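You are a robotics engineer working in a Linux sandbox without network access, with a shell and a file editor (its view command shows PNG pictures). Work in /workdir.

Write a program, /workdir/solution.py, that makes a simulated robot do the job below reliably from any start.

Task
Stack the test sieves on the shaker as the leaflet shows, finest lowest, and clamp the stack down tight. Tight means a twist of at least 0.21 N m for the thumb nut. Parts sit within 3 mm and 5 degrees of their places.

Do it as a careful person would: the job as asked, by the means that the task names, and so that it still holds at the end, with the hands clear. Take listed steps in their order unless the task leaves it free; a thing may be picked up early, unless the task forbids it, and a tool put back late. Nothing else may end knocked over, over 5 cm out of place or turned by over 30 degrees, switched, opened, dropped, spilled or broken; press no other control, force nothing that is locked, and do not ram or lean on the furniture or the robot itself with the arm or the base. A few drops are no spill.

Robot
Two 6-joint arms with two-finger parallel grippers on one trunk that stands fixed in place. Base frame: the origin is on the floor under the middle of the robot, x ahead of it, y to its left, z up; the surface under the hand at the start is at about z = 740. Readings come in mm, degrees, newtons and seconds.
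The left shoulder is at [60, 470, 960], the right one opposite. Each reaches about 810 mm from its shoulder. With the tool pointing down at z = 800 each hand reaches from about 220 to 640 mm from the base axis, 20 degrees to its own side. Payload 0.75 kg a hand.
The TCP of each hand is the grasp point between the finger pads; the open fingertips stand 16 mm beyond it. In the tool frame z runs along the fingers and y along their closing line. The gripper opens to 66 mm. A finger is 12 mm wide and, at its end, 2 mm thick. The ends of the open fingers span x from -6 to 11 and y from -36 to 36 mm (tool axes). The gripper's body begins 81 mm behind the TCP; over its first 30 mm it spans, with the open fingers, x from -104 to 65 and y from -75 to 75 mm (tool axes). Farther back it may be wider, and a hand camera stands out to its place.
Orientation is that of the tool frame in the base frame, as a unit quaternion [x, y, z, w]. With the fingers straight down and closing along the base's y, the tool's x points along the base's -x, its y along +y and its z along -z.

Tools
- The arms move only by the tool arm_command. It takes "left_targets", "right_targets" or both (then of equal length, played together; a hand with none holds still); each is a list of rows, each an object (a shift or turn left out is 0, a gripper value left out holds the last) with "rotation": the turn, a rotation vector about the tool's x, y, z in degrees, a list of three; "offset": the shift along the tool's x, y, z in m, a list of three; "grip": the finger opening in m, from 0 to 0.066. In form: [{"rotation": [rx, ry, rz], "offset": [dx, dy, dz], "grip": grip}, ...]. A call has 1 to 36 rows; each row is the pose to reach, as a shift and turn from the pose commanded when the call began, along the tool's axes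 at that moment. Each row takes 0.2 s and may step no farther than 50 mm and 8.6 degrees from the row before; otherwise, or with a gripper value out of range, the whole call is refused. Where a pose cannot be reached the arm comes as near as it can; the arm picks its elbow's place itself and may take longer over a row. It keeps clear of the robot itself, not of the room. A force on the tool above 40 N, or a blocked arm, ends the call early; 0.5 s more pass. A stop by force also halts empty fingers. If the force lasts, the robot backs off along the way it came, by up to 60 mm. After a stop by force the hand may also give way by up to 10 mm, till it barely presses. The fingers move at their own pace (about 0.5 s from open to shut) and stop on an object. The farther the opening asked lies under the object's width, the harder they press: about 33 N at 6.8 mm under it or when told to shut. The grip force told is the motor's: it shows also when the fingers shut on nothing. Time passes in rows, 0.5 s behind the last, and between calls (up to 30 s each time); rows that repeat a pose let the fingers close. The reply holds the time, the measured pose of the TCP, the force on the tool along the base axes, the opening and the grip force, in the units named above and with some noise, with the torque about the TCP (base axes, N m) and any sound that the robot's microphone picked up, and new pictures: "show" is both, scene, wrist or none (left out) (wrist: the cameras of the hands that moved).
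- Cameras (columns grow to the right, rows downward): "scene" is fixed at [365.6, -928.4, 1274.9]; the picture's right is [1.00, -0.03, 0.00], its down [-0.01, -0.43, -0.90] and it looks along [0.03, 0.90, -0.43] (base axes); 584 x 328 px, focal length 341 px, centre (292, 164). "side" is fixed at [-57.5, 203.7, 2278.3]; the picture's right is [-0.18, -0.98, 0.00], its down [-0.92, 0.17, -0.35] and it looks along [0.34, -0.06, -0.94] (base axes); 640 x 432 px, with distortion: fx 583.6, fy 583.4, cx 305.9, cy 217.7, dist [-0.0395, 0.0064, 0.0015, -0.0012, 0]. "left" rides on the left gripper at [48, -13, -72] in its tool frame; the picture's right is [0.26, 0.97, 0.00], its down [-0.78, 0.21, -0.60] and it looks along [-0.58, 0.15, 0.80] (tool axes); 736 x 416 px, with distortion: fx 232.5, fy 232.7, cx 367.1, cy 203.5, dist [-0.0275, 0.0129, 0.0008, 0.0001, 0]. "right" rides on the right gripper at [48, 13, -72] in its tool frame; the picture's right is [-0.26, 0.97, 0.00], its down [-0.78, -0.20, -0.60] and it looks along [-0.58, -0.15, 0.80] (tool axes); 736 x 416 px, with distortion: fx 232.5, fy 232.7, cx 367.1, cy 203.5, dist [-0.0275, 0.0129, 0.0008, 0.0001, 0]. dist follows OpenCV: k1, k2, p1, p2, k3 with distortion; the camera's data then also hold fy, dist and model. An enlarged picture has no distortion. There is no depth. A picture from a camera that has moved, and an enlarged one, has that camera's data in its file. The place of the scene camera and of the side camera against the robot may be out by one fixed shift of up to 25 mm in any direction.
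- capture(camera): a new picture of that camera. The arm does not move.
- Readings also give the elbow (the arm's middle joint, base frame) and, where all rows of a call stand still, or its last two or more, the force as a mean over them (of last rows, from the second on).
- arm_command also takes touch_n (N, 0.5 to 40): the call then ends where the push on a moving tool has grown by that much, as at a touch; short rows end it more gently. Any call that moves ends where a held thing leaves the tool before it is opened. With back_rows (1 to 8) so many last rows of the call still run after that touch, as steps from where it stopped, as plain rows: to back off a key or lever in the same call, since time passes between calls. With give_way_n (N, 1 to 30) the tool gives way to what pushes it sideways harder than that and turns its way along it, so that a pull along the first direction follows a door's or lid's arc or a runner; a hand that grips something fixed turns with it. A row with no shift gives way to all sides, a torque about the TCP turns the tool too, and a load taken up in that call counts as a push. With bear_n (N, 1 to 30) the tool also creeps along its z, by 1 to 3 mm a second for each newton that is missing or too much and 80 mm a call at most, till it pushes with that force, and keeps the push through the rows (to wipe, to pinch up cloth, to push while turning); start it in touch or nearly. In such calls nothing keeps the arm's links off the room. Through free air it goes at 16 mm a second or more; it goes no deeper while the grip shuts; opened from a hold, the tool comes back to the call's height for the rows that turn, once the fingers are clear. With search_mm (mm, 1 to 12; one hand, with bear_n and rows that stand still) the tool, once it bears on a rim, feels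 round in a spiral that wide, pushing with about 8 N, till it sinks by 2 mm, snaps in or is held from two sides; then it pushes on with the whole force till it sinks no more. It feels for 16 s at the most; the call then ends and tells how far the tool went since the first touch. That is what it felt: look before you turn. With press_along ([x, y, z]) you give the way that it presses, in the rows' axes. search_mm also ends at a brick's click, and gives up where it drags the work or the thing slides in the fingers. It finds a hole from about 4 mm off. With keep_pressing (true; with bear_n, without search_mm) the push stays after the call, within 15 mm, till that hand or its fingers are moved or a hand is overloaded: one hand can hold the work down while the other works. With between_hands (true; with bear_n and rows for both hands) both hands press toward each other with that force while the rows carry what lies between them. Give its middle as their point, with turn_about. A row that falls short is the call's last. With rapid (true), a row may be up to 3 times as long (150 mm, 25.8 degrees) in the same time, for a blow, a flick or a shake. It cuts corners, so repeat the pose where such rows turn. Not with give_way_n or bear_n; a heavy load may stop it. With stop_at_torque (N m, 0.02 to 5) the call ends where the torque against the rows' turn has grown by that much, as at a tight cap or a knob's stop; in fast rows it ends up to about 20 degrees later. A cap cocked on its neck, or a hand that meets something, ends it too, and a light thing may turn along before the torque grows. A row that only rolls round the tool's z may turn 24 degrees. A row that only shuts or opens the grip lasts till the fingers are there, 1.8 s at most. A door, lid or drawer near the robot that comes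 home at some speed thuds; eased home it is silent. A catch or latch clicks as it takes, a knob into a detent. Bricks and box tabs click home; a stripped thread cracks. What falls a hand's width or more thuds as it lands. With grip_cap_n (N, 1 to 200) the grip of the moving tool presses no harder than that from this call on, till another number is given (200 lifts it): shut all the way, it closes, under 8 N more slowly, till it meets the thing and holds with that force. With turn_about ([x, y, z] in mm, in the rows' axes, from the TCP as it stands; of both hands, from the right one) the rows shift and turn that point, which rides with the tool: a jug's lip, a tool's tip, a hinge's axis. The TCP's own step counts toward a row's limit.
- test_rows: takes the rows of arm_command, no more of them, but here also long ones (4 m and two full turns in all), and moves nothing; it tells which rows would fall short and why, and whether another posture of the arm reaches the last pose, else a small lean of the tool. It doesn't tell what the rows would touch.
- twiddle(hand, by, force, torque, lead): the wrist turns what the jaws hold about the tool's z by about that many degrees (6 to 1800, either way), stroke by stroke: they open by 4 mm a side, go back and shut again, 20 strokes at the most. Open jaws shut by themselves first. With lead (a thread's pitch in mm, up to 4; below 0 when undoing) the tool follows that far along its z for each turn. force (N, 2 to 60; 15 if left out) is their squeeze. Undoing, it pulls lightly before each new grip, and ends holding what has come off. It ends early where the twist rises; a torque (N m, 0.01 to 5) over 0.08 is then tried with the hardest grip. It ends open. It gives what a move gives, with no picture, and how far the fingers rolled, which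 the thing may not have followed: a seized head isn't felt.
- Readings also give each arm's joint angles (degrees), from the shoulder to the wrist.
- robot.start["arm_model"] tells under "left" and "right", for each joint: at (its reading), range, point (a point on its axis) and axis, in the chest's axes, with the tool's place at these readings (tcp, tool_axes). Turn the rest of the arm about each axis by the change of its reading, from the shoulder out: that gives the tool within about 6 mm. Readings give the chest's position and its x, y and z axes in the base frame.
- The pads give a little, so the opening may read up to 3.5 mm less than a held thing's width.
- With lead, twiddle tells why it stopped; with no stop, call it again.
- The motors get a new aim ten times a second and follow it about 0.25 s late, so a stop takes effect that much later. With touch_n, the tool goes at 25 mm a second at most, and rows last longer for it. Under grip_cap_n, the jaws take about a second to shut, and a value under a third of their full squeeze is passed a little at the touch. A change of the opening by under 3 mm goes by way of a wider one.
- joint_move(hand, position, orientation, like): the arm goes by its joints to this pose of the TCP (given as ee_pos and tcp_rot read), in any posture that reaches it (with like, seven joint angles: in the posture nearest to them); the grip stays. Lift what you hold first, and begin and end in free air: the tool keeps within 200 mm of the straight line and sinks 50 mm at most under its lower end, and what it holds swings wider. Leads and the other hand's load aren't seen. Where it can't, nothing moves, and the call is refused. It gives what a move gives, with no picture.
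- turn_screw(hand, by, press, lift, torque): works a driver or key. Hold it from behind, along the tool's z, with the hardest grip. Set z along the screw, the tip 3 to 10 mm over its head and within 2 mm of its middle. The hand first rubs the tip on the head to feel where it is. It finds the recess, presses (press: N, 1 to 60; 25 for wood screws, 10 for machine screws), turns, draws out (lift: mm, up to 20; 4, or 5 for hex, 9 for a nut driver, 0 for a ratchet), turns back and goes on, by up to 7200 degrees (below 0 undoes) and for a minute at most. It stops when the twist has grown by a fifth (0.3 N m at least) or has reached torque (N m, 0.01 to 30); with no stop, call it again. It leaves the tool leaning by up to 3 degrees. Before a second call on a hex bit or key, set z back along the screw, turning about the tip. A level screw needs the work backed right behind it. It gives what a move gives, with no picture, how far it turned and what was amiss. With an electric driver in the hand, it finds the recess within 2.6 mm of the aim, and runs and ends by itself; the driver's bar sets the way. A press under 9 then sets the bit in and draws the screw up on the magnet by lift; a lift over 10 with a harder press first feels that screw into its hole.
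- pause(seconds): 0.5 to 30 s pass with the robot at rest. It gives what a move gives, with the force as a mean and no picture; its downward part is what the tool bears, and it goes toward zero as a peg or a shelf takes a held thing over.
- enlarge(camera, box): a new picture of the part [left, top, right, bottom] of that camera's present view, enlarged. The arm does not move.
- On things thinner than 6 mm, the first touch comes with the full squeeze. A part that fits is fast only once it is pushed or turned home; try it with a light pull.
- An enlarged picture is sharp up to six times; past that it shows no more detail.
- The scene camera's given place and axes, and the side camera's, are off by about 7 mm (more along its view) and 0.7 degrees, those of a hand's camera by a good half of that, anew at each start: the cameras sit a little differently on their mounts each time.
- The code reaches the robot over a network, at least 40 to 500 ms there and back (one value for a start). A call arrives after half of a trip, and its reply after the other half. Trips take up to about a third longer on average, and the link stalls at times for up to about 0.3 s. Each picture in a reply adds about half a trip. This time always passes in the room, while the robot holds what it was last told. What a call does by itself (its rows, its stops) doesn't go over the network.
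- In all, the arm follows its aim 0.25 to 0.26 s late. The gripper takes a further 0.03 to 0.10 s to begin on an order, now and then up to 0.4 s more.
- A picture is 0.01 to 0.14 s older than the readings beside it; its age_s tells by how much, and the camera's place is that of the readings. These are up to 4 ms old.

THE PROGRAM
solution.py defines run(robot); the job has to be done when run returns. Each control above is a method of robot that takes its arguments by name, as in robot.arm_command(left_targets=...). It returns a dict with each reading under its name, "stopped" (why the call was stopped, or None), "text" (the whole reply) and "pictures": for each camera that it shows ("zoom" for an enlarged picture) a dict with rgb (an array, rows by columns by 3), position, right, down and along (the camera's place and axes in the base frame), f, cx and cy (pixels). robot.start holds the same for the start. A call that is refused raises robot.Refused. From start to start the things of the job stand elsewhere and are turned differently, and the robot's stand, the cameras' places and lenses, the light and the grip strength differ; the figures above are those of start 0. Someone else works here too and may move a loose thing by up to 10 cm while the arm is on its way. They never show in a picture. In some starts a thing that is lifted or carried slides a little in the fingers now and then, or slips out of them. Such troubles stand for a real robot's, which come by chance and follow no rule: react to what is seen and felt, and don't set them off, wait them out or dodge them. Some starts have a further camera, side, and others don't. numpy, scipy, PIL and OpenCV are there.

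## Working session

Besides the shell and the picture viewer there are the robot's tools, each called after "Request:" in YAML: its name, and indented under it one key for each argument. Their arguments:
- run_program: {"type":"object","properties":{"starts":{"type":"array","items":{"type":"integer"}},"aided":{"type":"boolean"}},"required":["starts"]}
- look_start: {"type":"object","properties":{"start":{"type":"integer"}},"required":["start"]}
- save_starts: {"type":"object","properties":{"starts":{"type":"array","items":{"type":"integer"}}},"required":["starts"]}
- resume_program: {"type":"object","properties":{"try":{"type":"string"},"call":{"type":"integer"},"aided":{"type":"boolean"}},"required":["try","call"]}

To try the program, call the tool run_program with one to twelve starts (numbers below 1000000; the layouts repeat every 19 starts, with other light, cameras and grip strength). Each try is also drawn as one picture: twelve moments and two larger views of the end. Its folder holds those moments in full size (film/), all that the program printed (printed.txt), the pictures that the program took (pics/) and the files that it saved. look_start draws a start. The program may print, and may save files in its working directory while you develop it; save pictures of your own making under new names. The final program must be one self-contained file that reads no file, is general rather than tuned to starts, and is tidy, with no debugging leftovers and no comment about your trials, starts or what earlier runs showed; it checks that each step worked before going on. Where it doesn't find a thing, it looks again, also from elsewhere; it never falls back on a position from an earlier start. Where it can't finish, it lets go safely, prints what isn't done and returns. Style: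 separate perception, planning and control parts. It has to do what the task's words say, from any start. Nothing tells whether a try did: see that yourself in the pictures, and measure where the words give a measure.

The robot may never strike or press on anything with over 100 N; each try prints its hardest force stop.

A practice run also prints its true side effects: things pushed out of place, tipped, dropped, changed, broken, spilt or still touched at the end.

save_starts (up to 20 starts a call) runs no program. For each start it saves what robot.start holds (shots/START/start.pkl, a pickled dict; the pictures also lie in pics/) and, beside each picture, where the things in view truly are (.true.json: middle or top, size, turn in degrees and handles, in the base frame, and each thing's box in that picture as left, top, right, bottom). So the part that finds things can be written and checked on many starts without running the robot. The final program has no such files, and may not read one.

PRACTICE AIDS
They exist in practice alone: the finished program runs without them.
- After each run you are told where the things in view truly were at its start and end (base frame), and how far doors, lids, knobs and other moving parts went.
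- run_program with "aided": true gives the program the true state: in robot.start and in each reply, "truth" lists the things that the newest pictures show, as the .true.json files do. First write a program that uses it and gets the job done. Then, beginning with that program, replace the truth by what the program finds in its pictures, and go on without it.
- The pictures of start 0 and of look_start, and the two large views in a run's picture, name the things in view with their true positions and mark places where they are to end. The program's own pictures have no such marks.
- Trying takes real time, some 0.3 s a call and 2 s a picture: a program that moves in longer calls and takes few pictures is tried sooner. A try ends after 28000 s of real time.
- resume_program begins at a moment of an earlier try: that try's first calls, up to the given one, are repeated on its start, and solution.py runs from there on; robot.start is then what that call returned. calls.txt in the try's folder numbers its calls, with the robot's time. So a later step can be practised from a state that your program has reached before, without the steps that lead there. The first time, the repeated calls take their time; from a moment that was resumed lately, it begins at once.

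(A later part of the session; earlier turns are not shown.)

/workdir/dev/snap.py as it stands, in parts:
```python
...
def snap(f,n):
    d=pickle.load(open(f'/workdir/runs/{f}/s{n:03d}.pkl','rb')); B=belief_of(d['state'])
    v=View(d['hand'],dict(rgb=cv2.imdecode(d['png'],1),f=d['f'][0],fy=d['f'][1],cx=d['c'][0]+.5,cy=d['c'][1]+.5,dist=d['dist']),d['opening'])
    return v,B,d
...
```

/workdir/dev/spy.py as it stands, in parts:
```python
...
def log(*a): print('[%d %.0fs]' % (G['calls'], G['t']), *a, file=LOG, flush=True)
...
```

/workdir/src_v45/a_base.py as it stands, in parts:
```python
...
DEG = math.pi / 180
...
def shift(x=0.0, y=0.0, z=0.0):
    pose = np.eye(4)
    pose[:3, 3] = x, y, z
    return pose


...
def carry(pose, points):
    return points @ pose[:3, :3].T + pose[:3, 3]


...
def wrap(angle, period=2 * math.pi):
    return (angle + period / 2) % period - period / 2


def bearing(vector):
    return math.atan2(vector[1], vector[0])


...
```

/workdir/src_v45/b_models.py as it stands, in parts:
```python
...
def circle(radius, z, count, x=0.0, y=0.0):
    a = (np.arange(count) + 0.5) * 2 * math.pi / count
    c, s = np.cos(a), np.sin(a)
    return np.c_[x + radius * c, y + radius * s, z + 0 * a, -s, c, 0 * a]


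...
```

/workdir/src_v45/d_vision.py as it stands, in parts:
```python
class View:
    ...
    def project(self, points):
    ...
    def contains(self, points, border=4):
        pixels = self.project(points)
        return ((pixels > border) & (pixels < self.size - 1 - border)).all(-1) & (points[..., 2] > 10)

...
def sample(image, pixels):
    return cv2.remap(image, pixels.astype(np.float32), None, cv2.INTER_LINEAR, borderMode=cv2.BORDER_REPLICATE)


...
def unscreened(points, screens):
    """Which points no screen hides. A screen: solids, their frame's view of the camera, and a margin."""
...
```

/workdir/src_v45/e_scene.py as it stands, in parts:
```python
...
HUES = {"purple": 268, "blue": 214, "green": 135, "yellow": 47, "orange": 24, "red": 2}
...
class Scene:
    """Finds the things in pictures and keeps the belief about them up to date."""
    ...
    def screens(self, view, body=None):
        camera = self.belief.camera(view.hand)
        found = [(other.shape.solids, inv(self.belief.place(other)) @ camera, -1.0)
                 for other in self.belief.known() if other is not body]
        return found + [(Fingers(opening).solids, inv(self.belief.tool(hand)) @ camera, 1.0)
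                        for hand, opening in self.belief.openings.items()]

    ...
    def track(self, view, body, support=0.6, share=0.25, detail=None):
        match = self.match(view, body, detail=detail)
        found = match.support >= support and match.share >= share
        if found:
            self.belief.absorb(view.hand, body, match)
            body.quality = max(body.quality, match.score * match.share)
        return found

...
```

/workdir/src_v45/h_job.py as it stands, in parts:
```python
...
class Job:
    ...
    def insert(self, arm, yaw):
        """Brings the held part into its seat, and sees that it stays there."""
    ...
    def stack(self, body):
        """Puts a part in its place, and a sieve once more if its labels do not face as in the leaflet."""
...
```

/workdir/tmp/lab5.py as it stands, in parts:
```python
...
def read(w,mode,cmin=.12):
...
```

```bash
cd /workdir; for s in 126 127; do echo "== $s"; grep -nE "MOVE|HOOK|DRAG|MISTURN|FALLEN|TROUBLE|REFUSED|LABEL|END|Error" runs/046_start$s/log.txt | cut -c1-220 | head -120; done
```

```text
== 126
82:[42 79s] MOVE pan  left twist -90 lean 0 spin 75 turn 105 cost 1.6 None 0.2s
116:[73 130s] MOVE purple label right twist -90 lean 28 spin 333 turn 162 cost 3.6 None 0.0s
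148:[98 169s]  MISTURN purple True 0.5 looks 1
150:[98 169s] MOVE blue label left twist -90 lean 0 spin 426 turn 114 cost 1.7 None 0.0s
187:[129 215s]  MISTURN blue True -2.5 looks 1
189:[129 215s] MOVE green label right twist -90 lean 35 spin 163 turn -43 cost 3.4 None 0.0s
232:[160 261s]  MISTURN green True 3.1 looks 1
237:[163 270s] MOVE yellow label left twist -90 lean 0 spin 465 turn 45 cost 1.3 None 0.0s
269:[186 301s]  MISTURN yellow True 0.0 looks 1
271:[186 301s] MOVE orange label right twist 90 lean -35 spin 199 turn -78 cost 3.5 None 0.1s
306:[213 350s]  MISTURN orange True -0.0 looks 1
315:[220 367s] MOVE red  left twist -90 lean -10 spin 90 turn 75 cost 1.2 None 0.1s
354:[246 406s]  MISTURN red False 75.7 looks 3
356:[246 406s] MOVE black label right twist 90 lean 0 spin 254 turn 61 cost 2.8 [303.34 -43.84] 6.3s
376:[264 444s] MOVE black label left twist 90 lean 14 spin 240 turn -45 cost 1.3 None 0.0s
414:[295 487s]  MISTURN black True -0.0 looks 1
416:[295 487s] MOVE cover  left twist 0 lean 16 spin 60 turn -105 cost 1.7 None 0.2s
428:[305 506s] TROUBLE Stopped('the left arm stopped: stopped in row 8 (left hand): the held thing left the tool; the commanded pose is now the measured one')
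434:[311 516s]  FALLEN cover [446.26 504.2  753.67] tilt 0 0.63
437:[313 520s] MOVE cover  left twist 0 lean 16 spin 60 turn -105 cost 1.7 None 0.2s
481:[349 575s] DRAG [592.74  61.11 757.99] [285.  40. -16.] [ 19.41 -72.44   0.  ] held [-0.04 -0.    1.  ] [-71.37   0.01   1.73] 0.3s
496:[361 598s] DRAG [611.4   -3.74 757.99] [262.5  48.   -8. ] [ -9.79 -74.36   0.  ] held [ 0. -0.  1.] [-71.73  -0.01   2.12] 0.2s
511:[372 612s] DRAG [601.83 -71.3  757.99] [247.5  56.    0. ] [-28.7  -69.29   0.  ] held [0.01 0.   1.  ] [-71.79  -0.     2.16] 0.2s
554:[412 673s] MOVE yoke  right twist 0 lean 0 spin -55 turn 115 cost 4.1 [303.33   7.41] 3.2s
574:[431 705s] MOVE yoke  left twist 0 lean 30 spin 240 turn 30 cost 2.5 None 0.0s
658:[467 766s] MOVE second nut  right twist 0 lean 24 spin 90 turn -45 cost 1.4 None 0.2s
827:[593 1049s] MOVE first nut  left twist 0 lean 16 spin 300 turn 15 cost 0.6 None 0.1s
982:[707 1311s] END cpu 165
== 127
85:[42 87s] HOOK black ('right', 'lean 52 spin 133') [-21.31  11.04   0.  ]
106:[61 119s] MOVE pan  left twist 90 lean -35 spin 210 turn -90 cost 2.6 None 0.7s
140:[90 167s] MOVE purple label right twist -90 lean 35 spin 157 turn -22 cost 6.3 None 0.0s
180:[121 218s]  MISTURN purple True -0.0 looks 1
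182:[121 218s] MOVE blue label left twist 90 lean 28 spin 264 turn -24 cost 2.5 None 0.1s
190:[125 229s] TROUBLE Trouble('the blue is not where it was')
198:[131 242s] MOVE blue  left twist 90 lean 28 spin 180 turn 60 cost 2.4 None 0.3s
239:[162 288s]  MISTURN blue False 60.0 looks 3
241:[162 288s] MOVE green label right twist -90 lean 35 spin 410 turn 85 cost 4.7 None 0.0s
277:[191 336s]  MISTURN green True -1.5 looks 1
279:[191 336s] MOVE yellow label left twist 90 lean 21 spin 208 turn -13 cost 2.4 None 0.0s
317:[225 392s]  MISTURN yellow True -2.5 looks 1
319:[225 392s] MOVE orange label right twist -90 lean 0 spin 142 turn 38 cost 3.4 [357.39  37.  ] 4.5s
339:[243 428s] MOVE orange label left twist 90 lean 21 spin 240 turn -45 cost 1.9 None 0.0s
376:[273 478s]  MISTURN orange True -0.5 looks 1
378:[273 478s] MOVE red label left twist 90 lean 21 spin 291 turn -96 cost 2.1 None 0.1s
411:[294 512s]  MISTURN red True 0.5 looks 1
420:[301 530s] MOVE black label right twist 90 lean 0 spin 223 turn 77 cost 3.9 [ 357.38 -133.  ] 4.2s
440:[320 563s] MOVE black label left twist 90 lean 28 spin 195 turn 15 cost 2.4 None 0.0s
474:[343 603s]  MISTURN black True -1.5 looks 1
476:[343 603s] MOVE cover  left twist 0 lean 30 spin 300 turn 0 cost 2.6 None 0.2s
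507:[362 636s] MOVE yoke  right twist 0 lean 8 spin 83 turn -38 cost 11.1 [357.27  54.02] 1.6s
527:[380 670s] MOVE yoke  left twist 0 lean -46 spin 225 turn -135 cost 9.2 None 0.0s
609:[413 743s] MOVE second nut  right twist 0 lean 30 spin 15 turn 30 cost 2.6 None 0.3s
810:[589 1129s] MOVE first nut  left twist 0 lean 24 spin 300 turn 15 cost 1.3 None 0.2s
1005:[737 1461s] END cpu 140
```

```bash
cd /workdir; sed -n '306,356p' runs/046_start126/log.txt | cut -c1-170; echo; sed -n '182,241p' runs/046_start127/log.txt | cut -c1-170; cat dev/snap.py; cat tmp/lab3.py; cat tmp/lab2.py
```

```text
[213 350s]  MISTURN orange True -0.0 looks 1
[213 350s]  stack red
[213 350s]  park right
[216 358s]   look 62 left [173.   8. 517. 203.]
[216 358s]     track red OK sup 0.89 sh 0.73 sc 0.61 [ 0.26 -0.37  0.71  0.   -0.13 -0.01]
[218 362s]   look 63 left [167.   0. 528. 204.]
[218 362s]     track red OK sup 0.88 sh 0.79 sc 0.67 [ 0.42  0.95  0.13  0.15 -0.18  0.02]
[220 367s]   look 64 left [168.   0. 530. 204.]
[220 367s]     track red OK sup 0.99 sh 0.80 sc 0.73 [ 0.2  -1.13  0.47  0.01 -0.08 -0.08]
[220 367s] MOVE red  left twist -90 lean -10 spin 90 turn 75 cost 1.2 None 0.1s
[220 367s]  pick red left
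[222 371s]   look 65 left [ 84.   0. 500. 235.]
[222 371s]     track red OK sup 0.93 sh 0.67 sc 0.62 [ 0.38 -0.46 -0.06  0.08 -0.01  0.01]
[224 373s]   dock [ -0.06  -0.22 -27.63  -0.01   0.28  -0.06] -> [-0.84  0.1  -1.07 -0.07 -0.02 -0.03]
[225 373s]   look 66 left [ 55.   0. 497. 250.]
[225 373s]     track red OK sup 0.97 sh 0.66 sc 0.69 [-0.08  0.15  0.05  0.05  0.02 -0.  ]
[226 374s]   sink 18.3 [ 0.25  0.04 -0.18 -0.16  0.04 -0.18] F [ 0.8  -0.3   3.    0.07  0.06 -0.04] w 20.2
[229 377s]   look 67 left [ 28.   0. 493. 263.]
[229 377s]     track red OK sup 0.97 sh 0.55 sc 0.72 [ 0.08 -0.2   0.71 -1.32  0.19  0.01]
[229 377s]  insert left 
[231 385s]   look 68 left [ 24.   0. 492. 265.]
[231 385s]     track red OK sup 0.97 sh 0.55 sc 0.75 [-0.02  0.04 -0.04  0.09  0.06 -0.02]
[231 385s]     track shaker OK sup 0.89 sh 0.07 sc 0.77 [-0.11  0.15  0.11  0.01  0.01  0.01]
[231 385s]     track yellow FAIL sup 0.00 sh 0.00 sc -inf [-0. -0. -0. -0.  0. -0.]
[231 385s]     track orange FAIL sup 0.00 sh 0.04 sc -inf [ 0. -0.  0. -0.  0.  0.]
[233 388s]   dock [  0.23  -0.24 -15.5    0.34  -0.12   0.12] -> [-1.52 -0.64  1.62 -0.5   0.13  0.04]
[234 388s]   look 69 left [ 24.   0. 492. 265.]
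[234 388s]     track red OK sup 0.97 sh 0.55 sc 0.76 [-0.03 -0.01  0.06 -0.04  0.03 -0.02]
[234 388s]     track shaker OK sup 1.00 sh 0.07 sc 0.86 [ 0.05 -0.02  0.06 -0.01 -0.01  0.03]
[234 388s]     track yellow FAIL sup 0.00 sh 0.04 sc -inf [ 0. -0. -0.  0. -0.  0.]
[234 388s]     track orange FAIL sup 0.63 sh 0.11 sc 0.49 [-0.04 -0.08  0.03  0.   -0.01 -0.  ]
[236 390s]   dock [-1.64 -0.    0.03 -0.41  0.17  0.1 ] -> [ 0.04 -0.42 -0.57 -0.38  0.22 -0.01]
[237 391s]   sink 6.6 [ 0.82  0.02  2.18 -0.11 -0.23 -0.  ] F [ 1.6  -2.5   2.2   0.07  0.08  0.04] w 1.0
[237 391s]  LOWER red True
[237 391s]  CENTRE [-0.83 -0.23  0.32] -> [-0.83 -0.23  0.32] 0
[237 391s]  release red [-0.02  0.88  0.32  0.14 -0.48  0.01]
[240 394s]   look 70 left [ 66.   0. 507. 250.]
[240 394s]     track red OK sup 0.96 sh 0.67 sc 0.74 [ 0.47  0.13 -0.04  0.41  0.36  0.01]
[240 394s]  rests True [ 0.29  0.09 -0.03  0.38  0.32  0.  ]
[242 400s]   look 71 left [164.   2. 526. 207.]
[242 400s]     track shaker OK sup 0.92 sh 0.39 sc 0.68 [-0.56  0.73 -0.24  0.07  0.08 -0.16]
[242 400s]     track red OK sup 0.85 sh 0.76 sc 0.62 [-0.04  0.79 -0.06 -0.09 -0.04 -0.05]
[244 403s]   look 72 left [167.   0. 528. 204.]
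[244 403s]     track shaker OK sup 0.97 sh 0.52 sc 0.78 [ 0.27  0.34  0.21  0.   -0.18  0.04]
[244 403s]     track red OK sup 0.91 sh 0.80 sc 0.68 [-0.08  0.29  0.2  -0.01 -0.01  0.  ]
[246 406s]   look 73 left [168.   4. 523. 205.]
[246 406s]     track shaker OK sup 0.92 sh 0.41 sc 0.74 [-0.21 -0.38  0.06 -0.06 -0.09  0.02]
[246 406s]     track red OK sup 0.95 sh 0.78 sc 0.71 [-0.05  0.23  0.1  -0.02 -0.02 -0.01]
[246 406s]  MISTURN red False 75.7 looks 3
[246 406s]  stack black
[246 406s] MOVE black label right twist 90 lean 0 spin 254 turn 61 cost 2.8 [303.34 -43.84] 6.3s

[121 218s] MOVE blue label left twist 90 lean 28 spin 264 turn -24 cost 2.5 None 0.1s
[121 218s]  pick blue left
[121 218s]  park right
[124 229s]   look 38 left [246.   0. 688. 250.]
[124 229s]     track blue FAIL sup 0.13 sh 0.98 sc 0.05 [ 0.6  -3.22  1.62 -0.25 -0.19 -0.11]
[125 229s]   look 39 left None
[125 229s]     track green OK sup 0.95 sh 0.87 sc 0.73 [-0.44  1.2  -0.82 -0.06 -0.03 -0.14]
[125 229s]     adopt blue [398.52  14.88 764.01] sc 0.72
[125 229s] TROUBLE Trouble('the blue is not where it was')
[125 229s]  stack blue
[127 234s]   look 40 left [169.   0. 531. 205.]
[127 234s]     track blue OK sup 0.83 sh 0.99 sc 0.62 [ 0.98  0.22  0.74 -0.06 -0.19  0.06]
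[129 238s]   look 41 left [166.   0. 529. 205.]
[129 238s]     track blue OK sup 0.85 sh 0.99 sc 0.64 [ 0.17  0.09  0.1   0.14 -0.09  0.  ]
[131 242s]   look 42 left [166.   0. 528. 205.]
[131 242s]     track blue OK sup 0.88 sh 1.00 sc 0.66 [-0.25  0.28  0.06  0.03 -0.04 -0.  ]
[131 242s] MOVE blue  left twist 90 lean 28 spin 180 turn 60 cost 2.4 None 0.3s
[131 242s]  pick blue left
[133 246s]   look 43 left [246.   0. 688. 250.]
[133 246s]     track blue OK sup 0.84 sh 1.00 sc 0.64 [ 0.07 -0.06  0.05 -0.02 -0.13 -0.  ]
[135 250s]   dock [ -0.63   0.9  -27.99  -0.06  -0.06   0.08] -> [-0.6  -1.67  0.52 -0.   -0.01 -0.59]
[136 250s]   look 44 left [251.  13. 692. 263.]
[136 250s]     track blue OK sup 0.96 sh 0.80 sc 0.70 [ 0.42  0.1  -0.15 -0.05 -0.14  0.04]
[137 251s]   sink 16.7 [ 1.05 -1.76  0.64 -0.11 -0.13  0.43] F [ 1.1  -1.1   3.4   0.06  0.12 -0.01] w 20.6
[140 254s]   look 45 left [259.  44. 701. 293.]
[140 254s]     track blue OK sup 0.98 sh 0.55 sc 0.75 [-0.79  2.2   0.34 -0.15 -1.19  0.36]
[140 254s]  insert left 
[142 260s]   look 46 left [262.  41. 703. 291.]
[142 260s]     track blue OK sup 0.99 sh 0.55 sc 0.78 [-0.06  0.19 -0.31  0.22  0.21  0.13]
[142 260s]     track shaker OK sup 0.91 sh 0.20 sc 0.77 [ 0.42  0.82  0.32  0.01 -0.15 -0.  ]
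[142 260s]     track pan OK sup 0.93 sh 0.15 sc 0.60 [-0.09  0.01  0.05  0.    0.01 -0.01]
[142 260s]     track purple OK sup 0.91 sh 0.52 sc 0.57 [-0.1  -0.14  0.21  0.06  0.04  0.01]
[144 263s]   dock [ -0.3    2.12 -13.11  -0.04  -0.71  -0.35] -> [ 0.06 -3.56  0.94 -0.01  0.32 -0.04]
[145 263s]   look 47 left [262.  40. 704. 290.]
[145 263s]     track blue OK sup 0.96 sh 0.55 sc 0.78 [-0.1  -0.06 -0.06  0.06  0.13 -0.05]
[145 263s]     track shaker OK sup 0.93 sh 0.21 sc 0.75 [ 0.02  0.16 -0.25 -0.05 -0.09  0.05]
[145 263s]     track pan OK sup 0.86 sh 0.25 sc 0.62 [ 0.03 -0.05  0.04  0.01 -0.02 -0.  ]
[145 263s]     track purple OK sup 0.94 sh 0.46 sc 0.63 [-0.1  -0.07 -0.06  0.04  0.    0.01]
[147 267s]   dock [ 0.28 -1.89 -1.28 -0.05  0.26  0.19] -> [ 0.63 -1.33 -0.35  0.08  0.18 -0.  ]
[149 269s]   dock [ 0.63 -1.33 -0.35  0.08  0.18 -0.  ] -> [-0.42 -0.12 -0.52  0.26  0.37 -0.11]
[150 270s]   sink 6.5 [ 1.18  1.14  0.07 -0.07 -0.06  0.26] F [ 1.1  -1.7   3.7   0.11  0.11  0.  ] w 0.6
[151 271s]   sink 3.4 [-0.36  0.11 -0.96  0.03  0.11 -0.01] F [ 1.2  -1.5   4.2   0.15  0.16 -0.01] w 0.6
[151 271s]  LOWER blue True
[153 274s]  CENTRE [-0.58 -1.04 -0.04] -> [ 0.58 -0.42 -0.31] 2
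[153 274s]  release blue [-0.07 -0.71 -0.31 -0.31  0.23 -0.32]
[156 276s]   look 48 left [256.   0. 697. 250.]
[156 276s]     track blue OK sup 0.98 sh 0.91 sc 0.73 [-0.74 -1.73  0.4  -0.12 -0.05 -0.02]
[156 276s]  rests True [-0.51 -1.16  0.42 -0.09 -0.05 -0.  ]
[158 280s]   look 49 left [164.   0. 536. 210.]
[158 280s]     track shaker OK sup 0.94 sh 0.39 sc 0.75 [-0.57  0.59  0.08  0.05 -0.12 -0.06]
[158 280s]     track blue OK sup 0.99 sh 1.00 sc 0.79 [-0.27 -0.43  0.3  -0.06 -0.03  0.04]
[160 284s]   look 50 left [162.   0. 530. 208.]
[160 284s]     track shaker OK sup 0.95 sh 0.35 sc 0.72 [ 0.02  0.32  0.12 -0.02 -0.02  0.05]
[160 284s]     track blue OK sup 0.99 sh 1.00 sc 0.79 [-0.14 -0.12  0.17 -0.13 -0.11  0.  ]
[162 288s]   look 51 left [225.  36. 474. 177.]
[162 288s]     track shaker OK sup 0.89 sh 0.41 sc 0.67 [-0.06  0.68 -0.28  0.04  0.03 -0.2 ]
[162 288s]     track blue OK sup 0.97 sh 1.00 sc 0.76 [-0.15  0.05  0.41  0.05 -0.02 -0.  ]
[162 288s]  MISTURN blue False 60.0 looks 3
[162 288s]  stack green
[162 288s] MOVE green label right twist -90 lean 35 spin 410 turn 85 cost 4.7 None 0.0s
"""loads a saved look"""
from lib import *
class FakeChain(Chain):
    def __init__(s,d): s.__dict__.update(d)
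def belief_of(S):
    B=Belief({h:FakeChain(S['chains'][h]) for h in HANDS},S['mounts'],SHAPES); B.errors=S['errors']; B.postures=S['postures']; B.cov=S['cov']; B.openings=S.get('openings',{h:S['arms'][h]['opening'] for h in HANDS})
    for n,d in S['bodies'].items(): B.bodies[n].__dict__.update(d)
    return B
def snap(f,n):
    d=pickle.load(open(f'/workdir/runs/{f}/s{n:03d}.pkl','rb')); B=belief_of(d['state'])
    v=View(d['hand'],dict(rgb=cv2.imdecode(d['png'],1),f=d['f'][0],fy=d['f'][1],cx=d['c'][0]+.5,cy=d['c'][1]+.5,dist=d['dist']),d['opening'])
    return v,B,d
def sixs(T): s=to_step(T); return np.r_[s[:3],s[3:]/DEG]
import sys; sys.path.insert(0,'/workdir/dev')
from lib import *
W=pickle.load(open('/workdir/tmp/walls.pkl','rb'))
def strip(w,txt=''):
    im=((w['img'][::-1,:,::-1]/255.)**.7*255).astype(np.uint8); seen=(w['cos']>.05)&w['free']; im[:,~seen]=(60,0,0)
    im=np.ascontiguousarray(np.roll(im,90,1)); im=cv2.resize(im,(360,27)); im=np.vstack([im,np.zeros((3,360,3),np.uint8)])
    for a in (68,112,248,292): im[-3:,a]=255
    pad=np.zeros((30,110,3),np.uint8); cv2.putText(pad,'%s %d'%(w['run'][1:3]+'_'+w['run'].split('start')[1],w['n']),(1,11),0,.36,(255,255,255)); cv2.putText(pad,txt,(1,25),0,.36,(0,255,255))
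    return np.hstack([pad,im])
if __name__=='__main__':
    rng=np.random.default_rng(int(sys.argv[1])); S=[w for w in W if ((w['cos']>.12)&w['free']).sum()>60]; print(len(S))
    S=sorted([S[i] for i in rng.choice(len(S),96,False)],key=lambda w:w['name'])
    sheet([strip(w,'%.1f %.1f'%(w['du'].max(),w['dv'][w['cos'].argmax()])) for w in S],3)
"""collects unrolled walls of sieves on the table, in the true frame"""
import sys; sys.path.insert(0,'/workdir/dev')
from snap import *
out=[]
ZS=np.arange(-17.5,0,1.0)
for f in sys.argv[1:]:
    f=f.split('/')[-1]; s=int(f.split('start')[1]); T=json.load(open('/workdir/tmp/truth%d.json'%(s%19)))
    L=open('/workdir/runs/%s/log.txt'%f).read()
    touched=set(); ns=len(glob.glob('/workdir/runs/%s/s[0-9]*.pkl'%f))
    for n in range(1,min(ns,130)):
        v,B,d=snap(f,n)
        S2=pickle.load(open('/workdir/runs/%s/s%03d.pkl'%(f,n+1),'rb'))['state']
        # the belief after this look, with the arms where they were at the look
        S2['postures']=d['state']['postures']; S2['openings']=d['state']['openings']
        for i,nm in enumerate(RINGS):
            b=B.bodies[nm]
            if b.holder or b.placed: touched.add(nm)
            if not i or nm in touched: continue
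            p=S2['bodies'][nm]['pose']
            if S2['bodies'][nm]['holder']: p=b.pose
            if p is None or norm(p[:2,3]-T[i]['centre'][:2])>25: continue
            sc=Scene(B)
            if B.bodies['shaker'].pose is None: B.bodies['shaker'].pose=S2['bodies']['shaker']['pose']
            if B.bodies['shaker'].pose is None: continue
            B2=belief_of(S2) if not S2['bodies'][nm]['holder'] else B
            sc=Scene(B2); b=B2.bodies[nm]
            if sc.shown(v,b)<.6: continue
            B2.loosen(b,(1.5,1.5,1,.5,.5,0))
            m=sc.match(v,b)
            if m.support<.65: continue
            pose=m.pose@turn_z((T[i]['yaw']-90)*DEG+heading(B2.bodies['shaker'].pose)-heading(b.pose))
            wall=circle(38.5,-9,360); sight=inv(pose)[:3,3]-wall[:,:3]
            cos=(sight[:,:2]*wall[:,:2]).sum(1)/38.5/norm(sight,axis=1)
            pts=carry(pose,wall[:,:3]); free=v.contains(pts)&unscreened(pts,m.screens)
            rows=np.stack([carry(pose@shift(z=z+9),wall[:,:3]) for z in ZS]); px=v.project(rows)
            out.append(dict(run=f,n=n,name=nm,img=sample(v.rgb,px),cos=cos,free=free,dv=norm(px[-1]-px[0],axis=1)/17,du=norm(np.roll(px[9],1,0)-px[9],axis=1)))
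pickle.dump(out,open('/workdir/tmp/walls.pkl','wb')); print(len(out))
```

```bash
cd /workdir; cat > tmp/lab6.py <<'E'
import sys; sys.path.insert(0,'/workdir/dev')
from snap import *
ims=[]
for f,nm,ns in (('046_start126','red',(62,63,64,71,72,73)),('046_start127','blue',(40,41,42,49,50,51))):
    for n in ns:
        v,B,d=snap(f,n); sc=Scene(B); b=B.bodies[nm]
        if b.placed: sc.track(v,B.bodies['shaker'],.7,.04)
        sc.track(v,b,.65)
        pose=B.sight(v.hand,b)[0]
        c=v.project(pose[None,:3,3])[0]; r=int(v.focal[0]*55/pose[2,3]); x,y=int(c[0]),int(c[1])
        im=cv2.getRectSubPix(v.rgb,(2*r,2*r),(x,y))[:,:,::-1]
        im=cv2.resize(((im/255.)**.7*255).astype(np.uint8),(260,260)); cv2.putText(im,str(n),(3,14),0,.5,(0,255,255))
        ims.append(im)
        body,view,self=b,v,sc
        wall = circle(body.shape.radius, -9, 360)[:, :3]
        sight, points = inv(pose)[:3, 3] - wall, carry(pose, wall)
        seen = (sight[:, :2] * wall[:, :2]).sum(1) > 0.25 * body.shape.radius * norm(sight, axis=1)
        n0=seen.sum()
        wall = wall[seen & view.contains(points) & unscreened(points, self.screens(view, body))]
        print(f,n,'seen',n0,len(wall),end=' ')
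        if len(wall) < 50: print(); continue
        rows = np.stack([carry(pose @ shift(z=z), wall) for z in np.arange(-7.5, 8)])
        colours = np.log(sample(view.rgb, view.project(rows)) + 5.0)
        white = colours.min(2) - (0.8 * colours.max(2) if body.name in HUES else 0)
        white = white[4:-4].max(0) - np.maximum(white[:2].mean(0), white[-2:].mean(0))
        yaws = np.arange(0, 180, 0.5) * DEG
        masks = np.clip((body.shape.label - abs(wrap(np.arctan2(wall[:, 1], wall[:, 0]) - yaws[:, None], math.pi))) / DEG + 0.5, 0, 1)
        offsets = masks - masks.mean(1, keepdims=True)
        fits = offsets @ white / (norm(offsets, axis=1) * norm(white - white.mean()) + 1e-9)
        best = fits.argmax()
        print('fit %.2f n %.0f amp %.2f yaw %.0f view %.0f'%(fits[best],masks[best].sum(),offsets[best]@white/(offsets[best]@offsets[best]),yaws[best]/DEG,bearing(inv(pose)[:3,3])/DEG))
cv2.imwrite('/workdir/tmp/v.png',np.vstack([np.hstack(ims[:6]),np.hstack(ims[6:])]))
E
python tmp/lab6.py
```

```text
046_start126 62 seen 0 0 
046_start126 63 seen 84 84 fit 0.34 n 44 amp 0.02 yaw 98 view 103
046_start126 64 seen 83 83 fit 0.97 n 8 amp 0.48 yaw 168 view -137
046_start126 71 seen 85 85 fit 0.48 n 37 amp 0.03 yaw 31 view 58
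046_start126 72 seen 84 84 fit 0.32 n 8 amp 0.03 yaw 34 view 89
046_start126 73 seen 85 85 fit 0.99 n 15 amp 0.48 yaw 168 view 119
046_start127 40 seen 82 82 fit 0.34 n 8 amp 0.04 yaw 3 view 128
046_start127 41 seen 81 81 fit 0.35 n 44 amp 0.03 yaw 93 view 97
046_start127 42 seen 81 81 fit 0.85 n 14 amp 0.19 yaw 24 view 156
046_start127 49 seen 107 107 fit 0.24 n 44 amp 0.01 yaw 96 view 109
046_start127 50 seen 108 108 fit 0.96 n 10 amp 0.47 yaw 24 view 138
046_start127 51 seen 118 118 fit 0.53 n 44 amp 0.13 yaw 54 view 79
```

View /workdir/tmp/v.png

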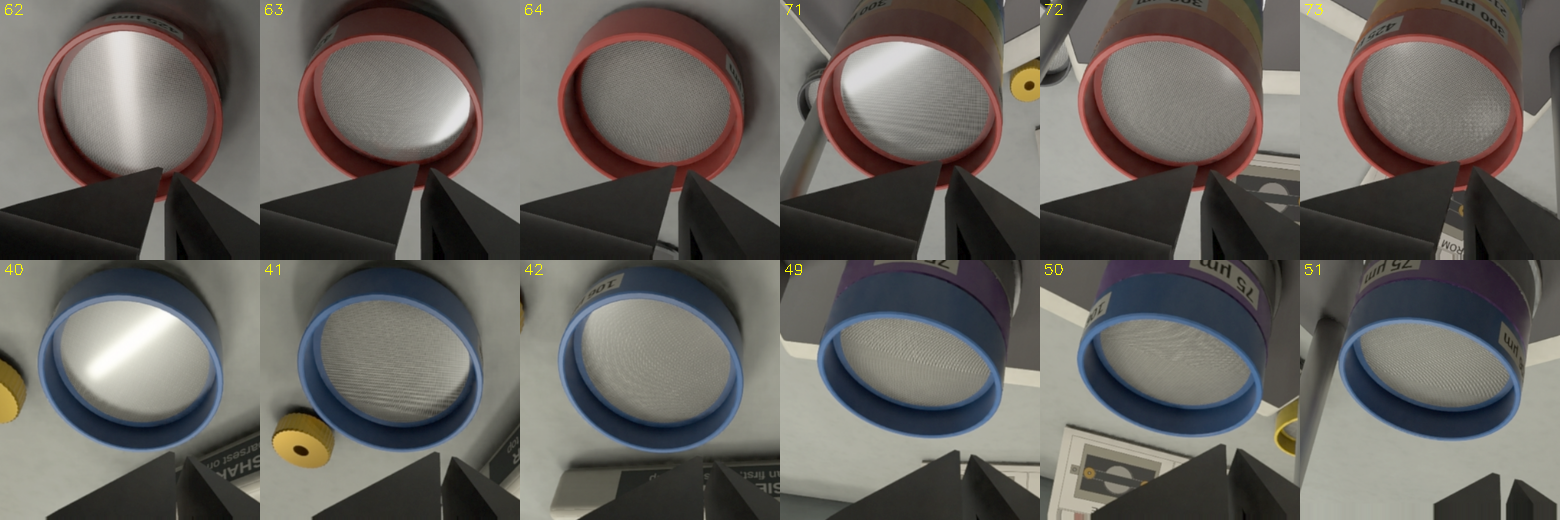

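```bash
cd /workdir; cat tmp/lab5.py; grep -n "def viewpoint" -A32 src/f_plan.py; ls -la tmp/walls.pkl; df -h /workdir | tail -1
```

```text
import sys; sys.path.insert(0,'/workdir/dev'); sys.path.insert(0,'/workdir/tmp')
from lab3 import *
ZS=np.arange(-17.5,0,1.0); ang=(np.arange(360)+.5)*DEG; yaws=np.arange(180)*DEG
def read(w,mode,cmin=.12):
    seen=(w['cos']>cmin)&w['free']
    if seen.sum()<50: return None
    c=np.log(w['img'][:,seen]+5.0); white=c.min(2)-(0.8*c.max(2) if w['name']!='black' else 0)
    band=white[5:13].max(0)
    if mode==0: p=band
    elif mode==1: p=band-(white[[1,2]].mean(0)+white[[15,16]].mean(0))/2
    elif mode==2: p=band-np.minimum(white[[1,2]].mean(0),white[[15,16]].mean(0))
    elif mode==3: p=band-np.maximum(white[[1,2]].mean(0),white[[15,16]].mean(0))
    elif mode==4: p=band-white[[15,16]].mean(0)
    elif mode==5: p=band-white[[1,2]].mean(0)
    M=(abs(wrap(ang[seen]-yaws[:,None],math.pi))<22*DEG).astype(float); n=M.sum(1); M=M-M.mean(1,keepdims=True); p=p-p.mean()
    fits=M@p/(norm(M,axis=1)*norm(p)+1e-9); i=fits.argmax(); amp=M[i]@p/(M[i]@M[i]+1e-9)
    return (i+90)%180-90,fits[i],amp,n[i],w['du'].max(),seen.sum()
if __name__=='__main__':
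  for mode in range(6):
    for cmin in (.12,.25):
        R=[(read(w,mode,cmin),w) for w in W]; A=np.array([r for r,w in R if r])
        s=''
        for near in (0,1):
          for f,a,n in ((.7,.15,0),(.8,.15,15),(.85,.2,25)):
            k=(A[:,4]>1.7)==near; ok=k&(A[:,1]>f)&(A[:,2]>a)&(A[:,3]>n); e=abs(A[ok,0])
            s+=' | %3d/%3d >3:%2d >8:%2d'%(ok.sum(),k.sum(),(e>3).sum(),(e>8).sum())
        print(mode,cmin,s)
348:    def viewpoint(self, hand, target, opening, slant, distances, dislike):
349-        """A tool pose for a look at the target, and its cost.
350-
351-        The line of sight slants by this angle from the fingers; dislike gives a cost for the eye's place.
352-        """
353-        x, y, _ = target - self.belief.chains[hand].shoulder
354-        ahead, mount, best = math.atan2(y, x), self.belief.mount(hand), (math.inf, None)
355-        for (far, distance), lean, swing in itertools.product(enumerate(distances), (22, 8, 36), (0, -30, 30, -60, 60)):
356-            tool = tool_down(ahead + swing * DEG, lean * DEG)
357-            ray = (tool @ turn_y(-slant))[:3, 2]
358-            eye = target - distance * ray
359-            effort = 0.8 * far + abs(lean - 22) / 25 + abs(swing) / 100 + dislike(eye)
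360-            if effort < best[0]:
361-                tool[:3, 3] = eye - (tool @ mount)[:3, 3]
362-                effort += self.cost(hand, tool, opening, rises=(0,), least=18)
363-                effort += (self.WIDE - self.gap(np.linspace(target - 60 * ray, eye, 30))) / 12
364-                best = min(best, (effort, tool), key=lambda pair: pair[0])
365-        return best
366-
367-    def straight(self, hand, start, end):
368-        """Postures along the straight line between two tool poses, without the first."""
369-        step = to_step(inv(start) @ end)
370-        count = 1 + int(max(norm(step[:3]) / 15, norm(step[3:]) / (8 * DEG)))
371-        return [self.belief.posture_for(hand, blend(start, end, (i + 1) / count)) for i in range(count)]
372-
373-    def risk(self, hand, path, opening, floor, budget=math.inf):
374-        """What it costs to pass near things in these postures; infinite if nearer than floor, or beyond the joints' range."""
375-        chain, total = self.belief.chains[hand], 0.0
376-        least = min(1.5 * DEG, chain.room(self.belief.postures[hand]) - DEG)
377-        for q in path:
378-            gap = self.clearance(hand, q, opening, table=True) if chain.room(q) >= least else -math.inf
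379-            total += max(0, 24 - gap) ** 2
380-            if gap < floor or total > budget:
-rw-r--r-- 1 agent agent 27702381 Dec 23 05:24 tmp/walls.pkl
/dev/vda        252G   16G   66G  20% /
```

```bash
cd /workdir; cat > tmp/lab7.py <<'E'
import sys; sys.path.insert(0,'/workdir/dev'); sys.path.insert(0,'/workdir/tmp')
from lab5 import *
for cmin in (.12,.18,.25):
    R=[(read(w,3,cmin),w) for w in W]; A=np.array([r for r,w in R if r])
    print('cmin',cmin,len(A))
    for f,a,n0,n1 in ((.8,.15,15,99),(.9,.25,5,15),(.85,.2,5,15),(.8,.15,5,15),(.9,.25,7,15),(.93,.3,3,15)):
        s=''
        for near in (0,1):
            k=(A[:,4]>1.7)==near; ok=k&(A[:,1]>f)&(A[:,2]>a)&(A[:,3]>n0)&(A[:,3]<=n1); e=abs(A[ok,0])
            s+=' | %3d/%3d >3:%2d >5:%2d >8:%2d'%(ok.sum(),k.sum(),(e>3).sum(),(e>5).sum(),(e>8).sum())
        print(f,a,n0,n1,s)
E
python tmp/lab7.py
```

```text
cmin 0.12 806
0.8 0.15 15 99  | 207/479 >3: 9 >5: 3 >8: 2 | 236/327 >3: 1 >5: 1 >8: 0
0.9 0.25 5 15  |   3/479 >3: 0 >5: 0 >8: 0 |   3/327 >3: 0 >5: 0 >8: 0
0.85 0.2 5 15  |   5/479 >3: 0 >5: 0 >8: 0 |   4/327 >3: 1 >5: 1 >8: 1
0.8 0.15 5 15  |   6/479 >3: 0 >5: 0 >8: 0 |   5/327 >3: 1 >5: 1 >8: 1
0.9 0.25 7 15  |   2/479 >3: 0 >5: 0 >8: 0 |   3/327 >3: 0 >5: 0 >8: 0
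0.93 0.3 3 15  |   2/479 >3: 0 >5: 0 >8: 0 |   3/327 >3: 0 >5: 0 >8: 0
cmin 0.18 736
0.8 0.15 15 99  | 222/448 >3: 8 >5: 4 >8: 3 | 221/288 >3: 1 >5: 1 >8: 0
0.9 0.25 5 15  |   5/448 >3: 0 >5: 0 >8: 0 |  14/288 >3: 0 >5: 0 >8: 0
0.85 0.2 5 15  |   8/448 >3: 1 >5: 1 >8: 1 |  16/288 >3: 1 >5: 1 >8: 1
0.8 0.15 5 15  |  11/448 >3: 1 >5: 1 >8: 1 |  17/288 >3: 1 >5: 1 >8: 1
0.9 0.25 7 15  |   3/448 >3: 0 >5: 0 >8: 0 |  12/288 >3: 0 >5: 0 >8: 0
0.93 0.3 3 15  |   4/448 >3: 0 >5: 0 >8: 0 |   9/288 >3: 0 >5: 0 >8: 0
cmin 0.25 646
0.8 0.15 15 99  | 225/399 >3: 4 >5: 2 >8: 0 | 192/247 >3: 1 >5: 1 >8: 0
0.9 0.25 5 15  |  12/399 >3: 0 >5: 0 >8: 0 |  11/247 >3: 0 >5: 0 >8: 0
0.85 0.2 5 15  |  14/399 >3: 0 >5: 0 >8: 0 |  12/247 >3: 1 >5: 1 >8: 1
0.8 0.15 5 15  |  20/399 >3: 0 >5: 0 >8: 0 |  12/247 >3: 1 >5: 1 >8: 1
0.9 0.25 7 15  |  11/399 >3: 0 >5: 0 >8: 0 |  11/247 >3: 0 >5: 0 >8: 0
0.93 0.3 3 15  |   7/399 >3: 0 >5: 0 >8: 0 |  13/247 >3: 0 >5: 0 >8: 0
```

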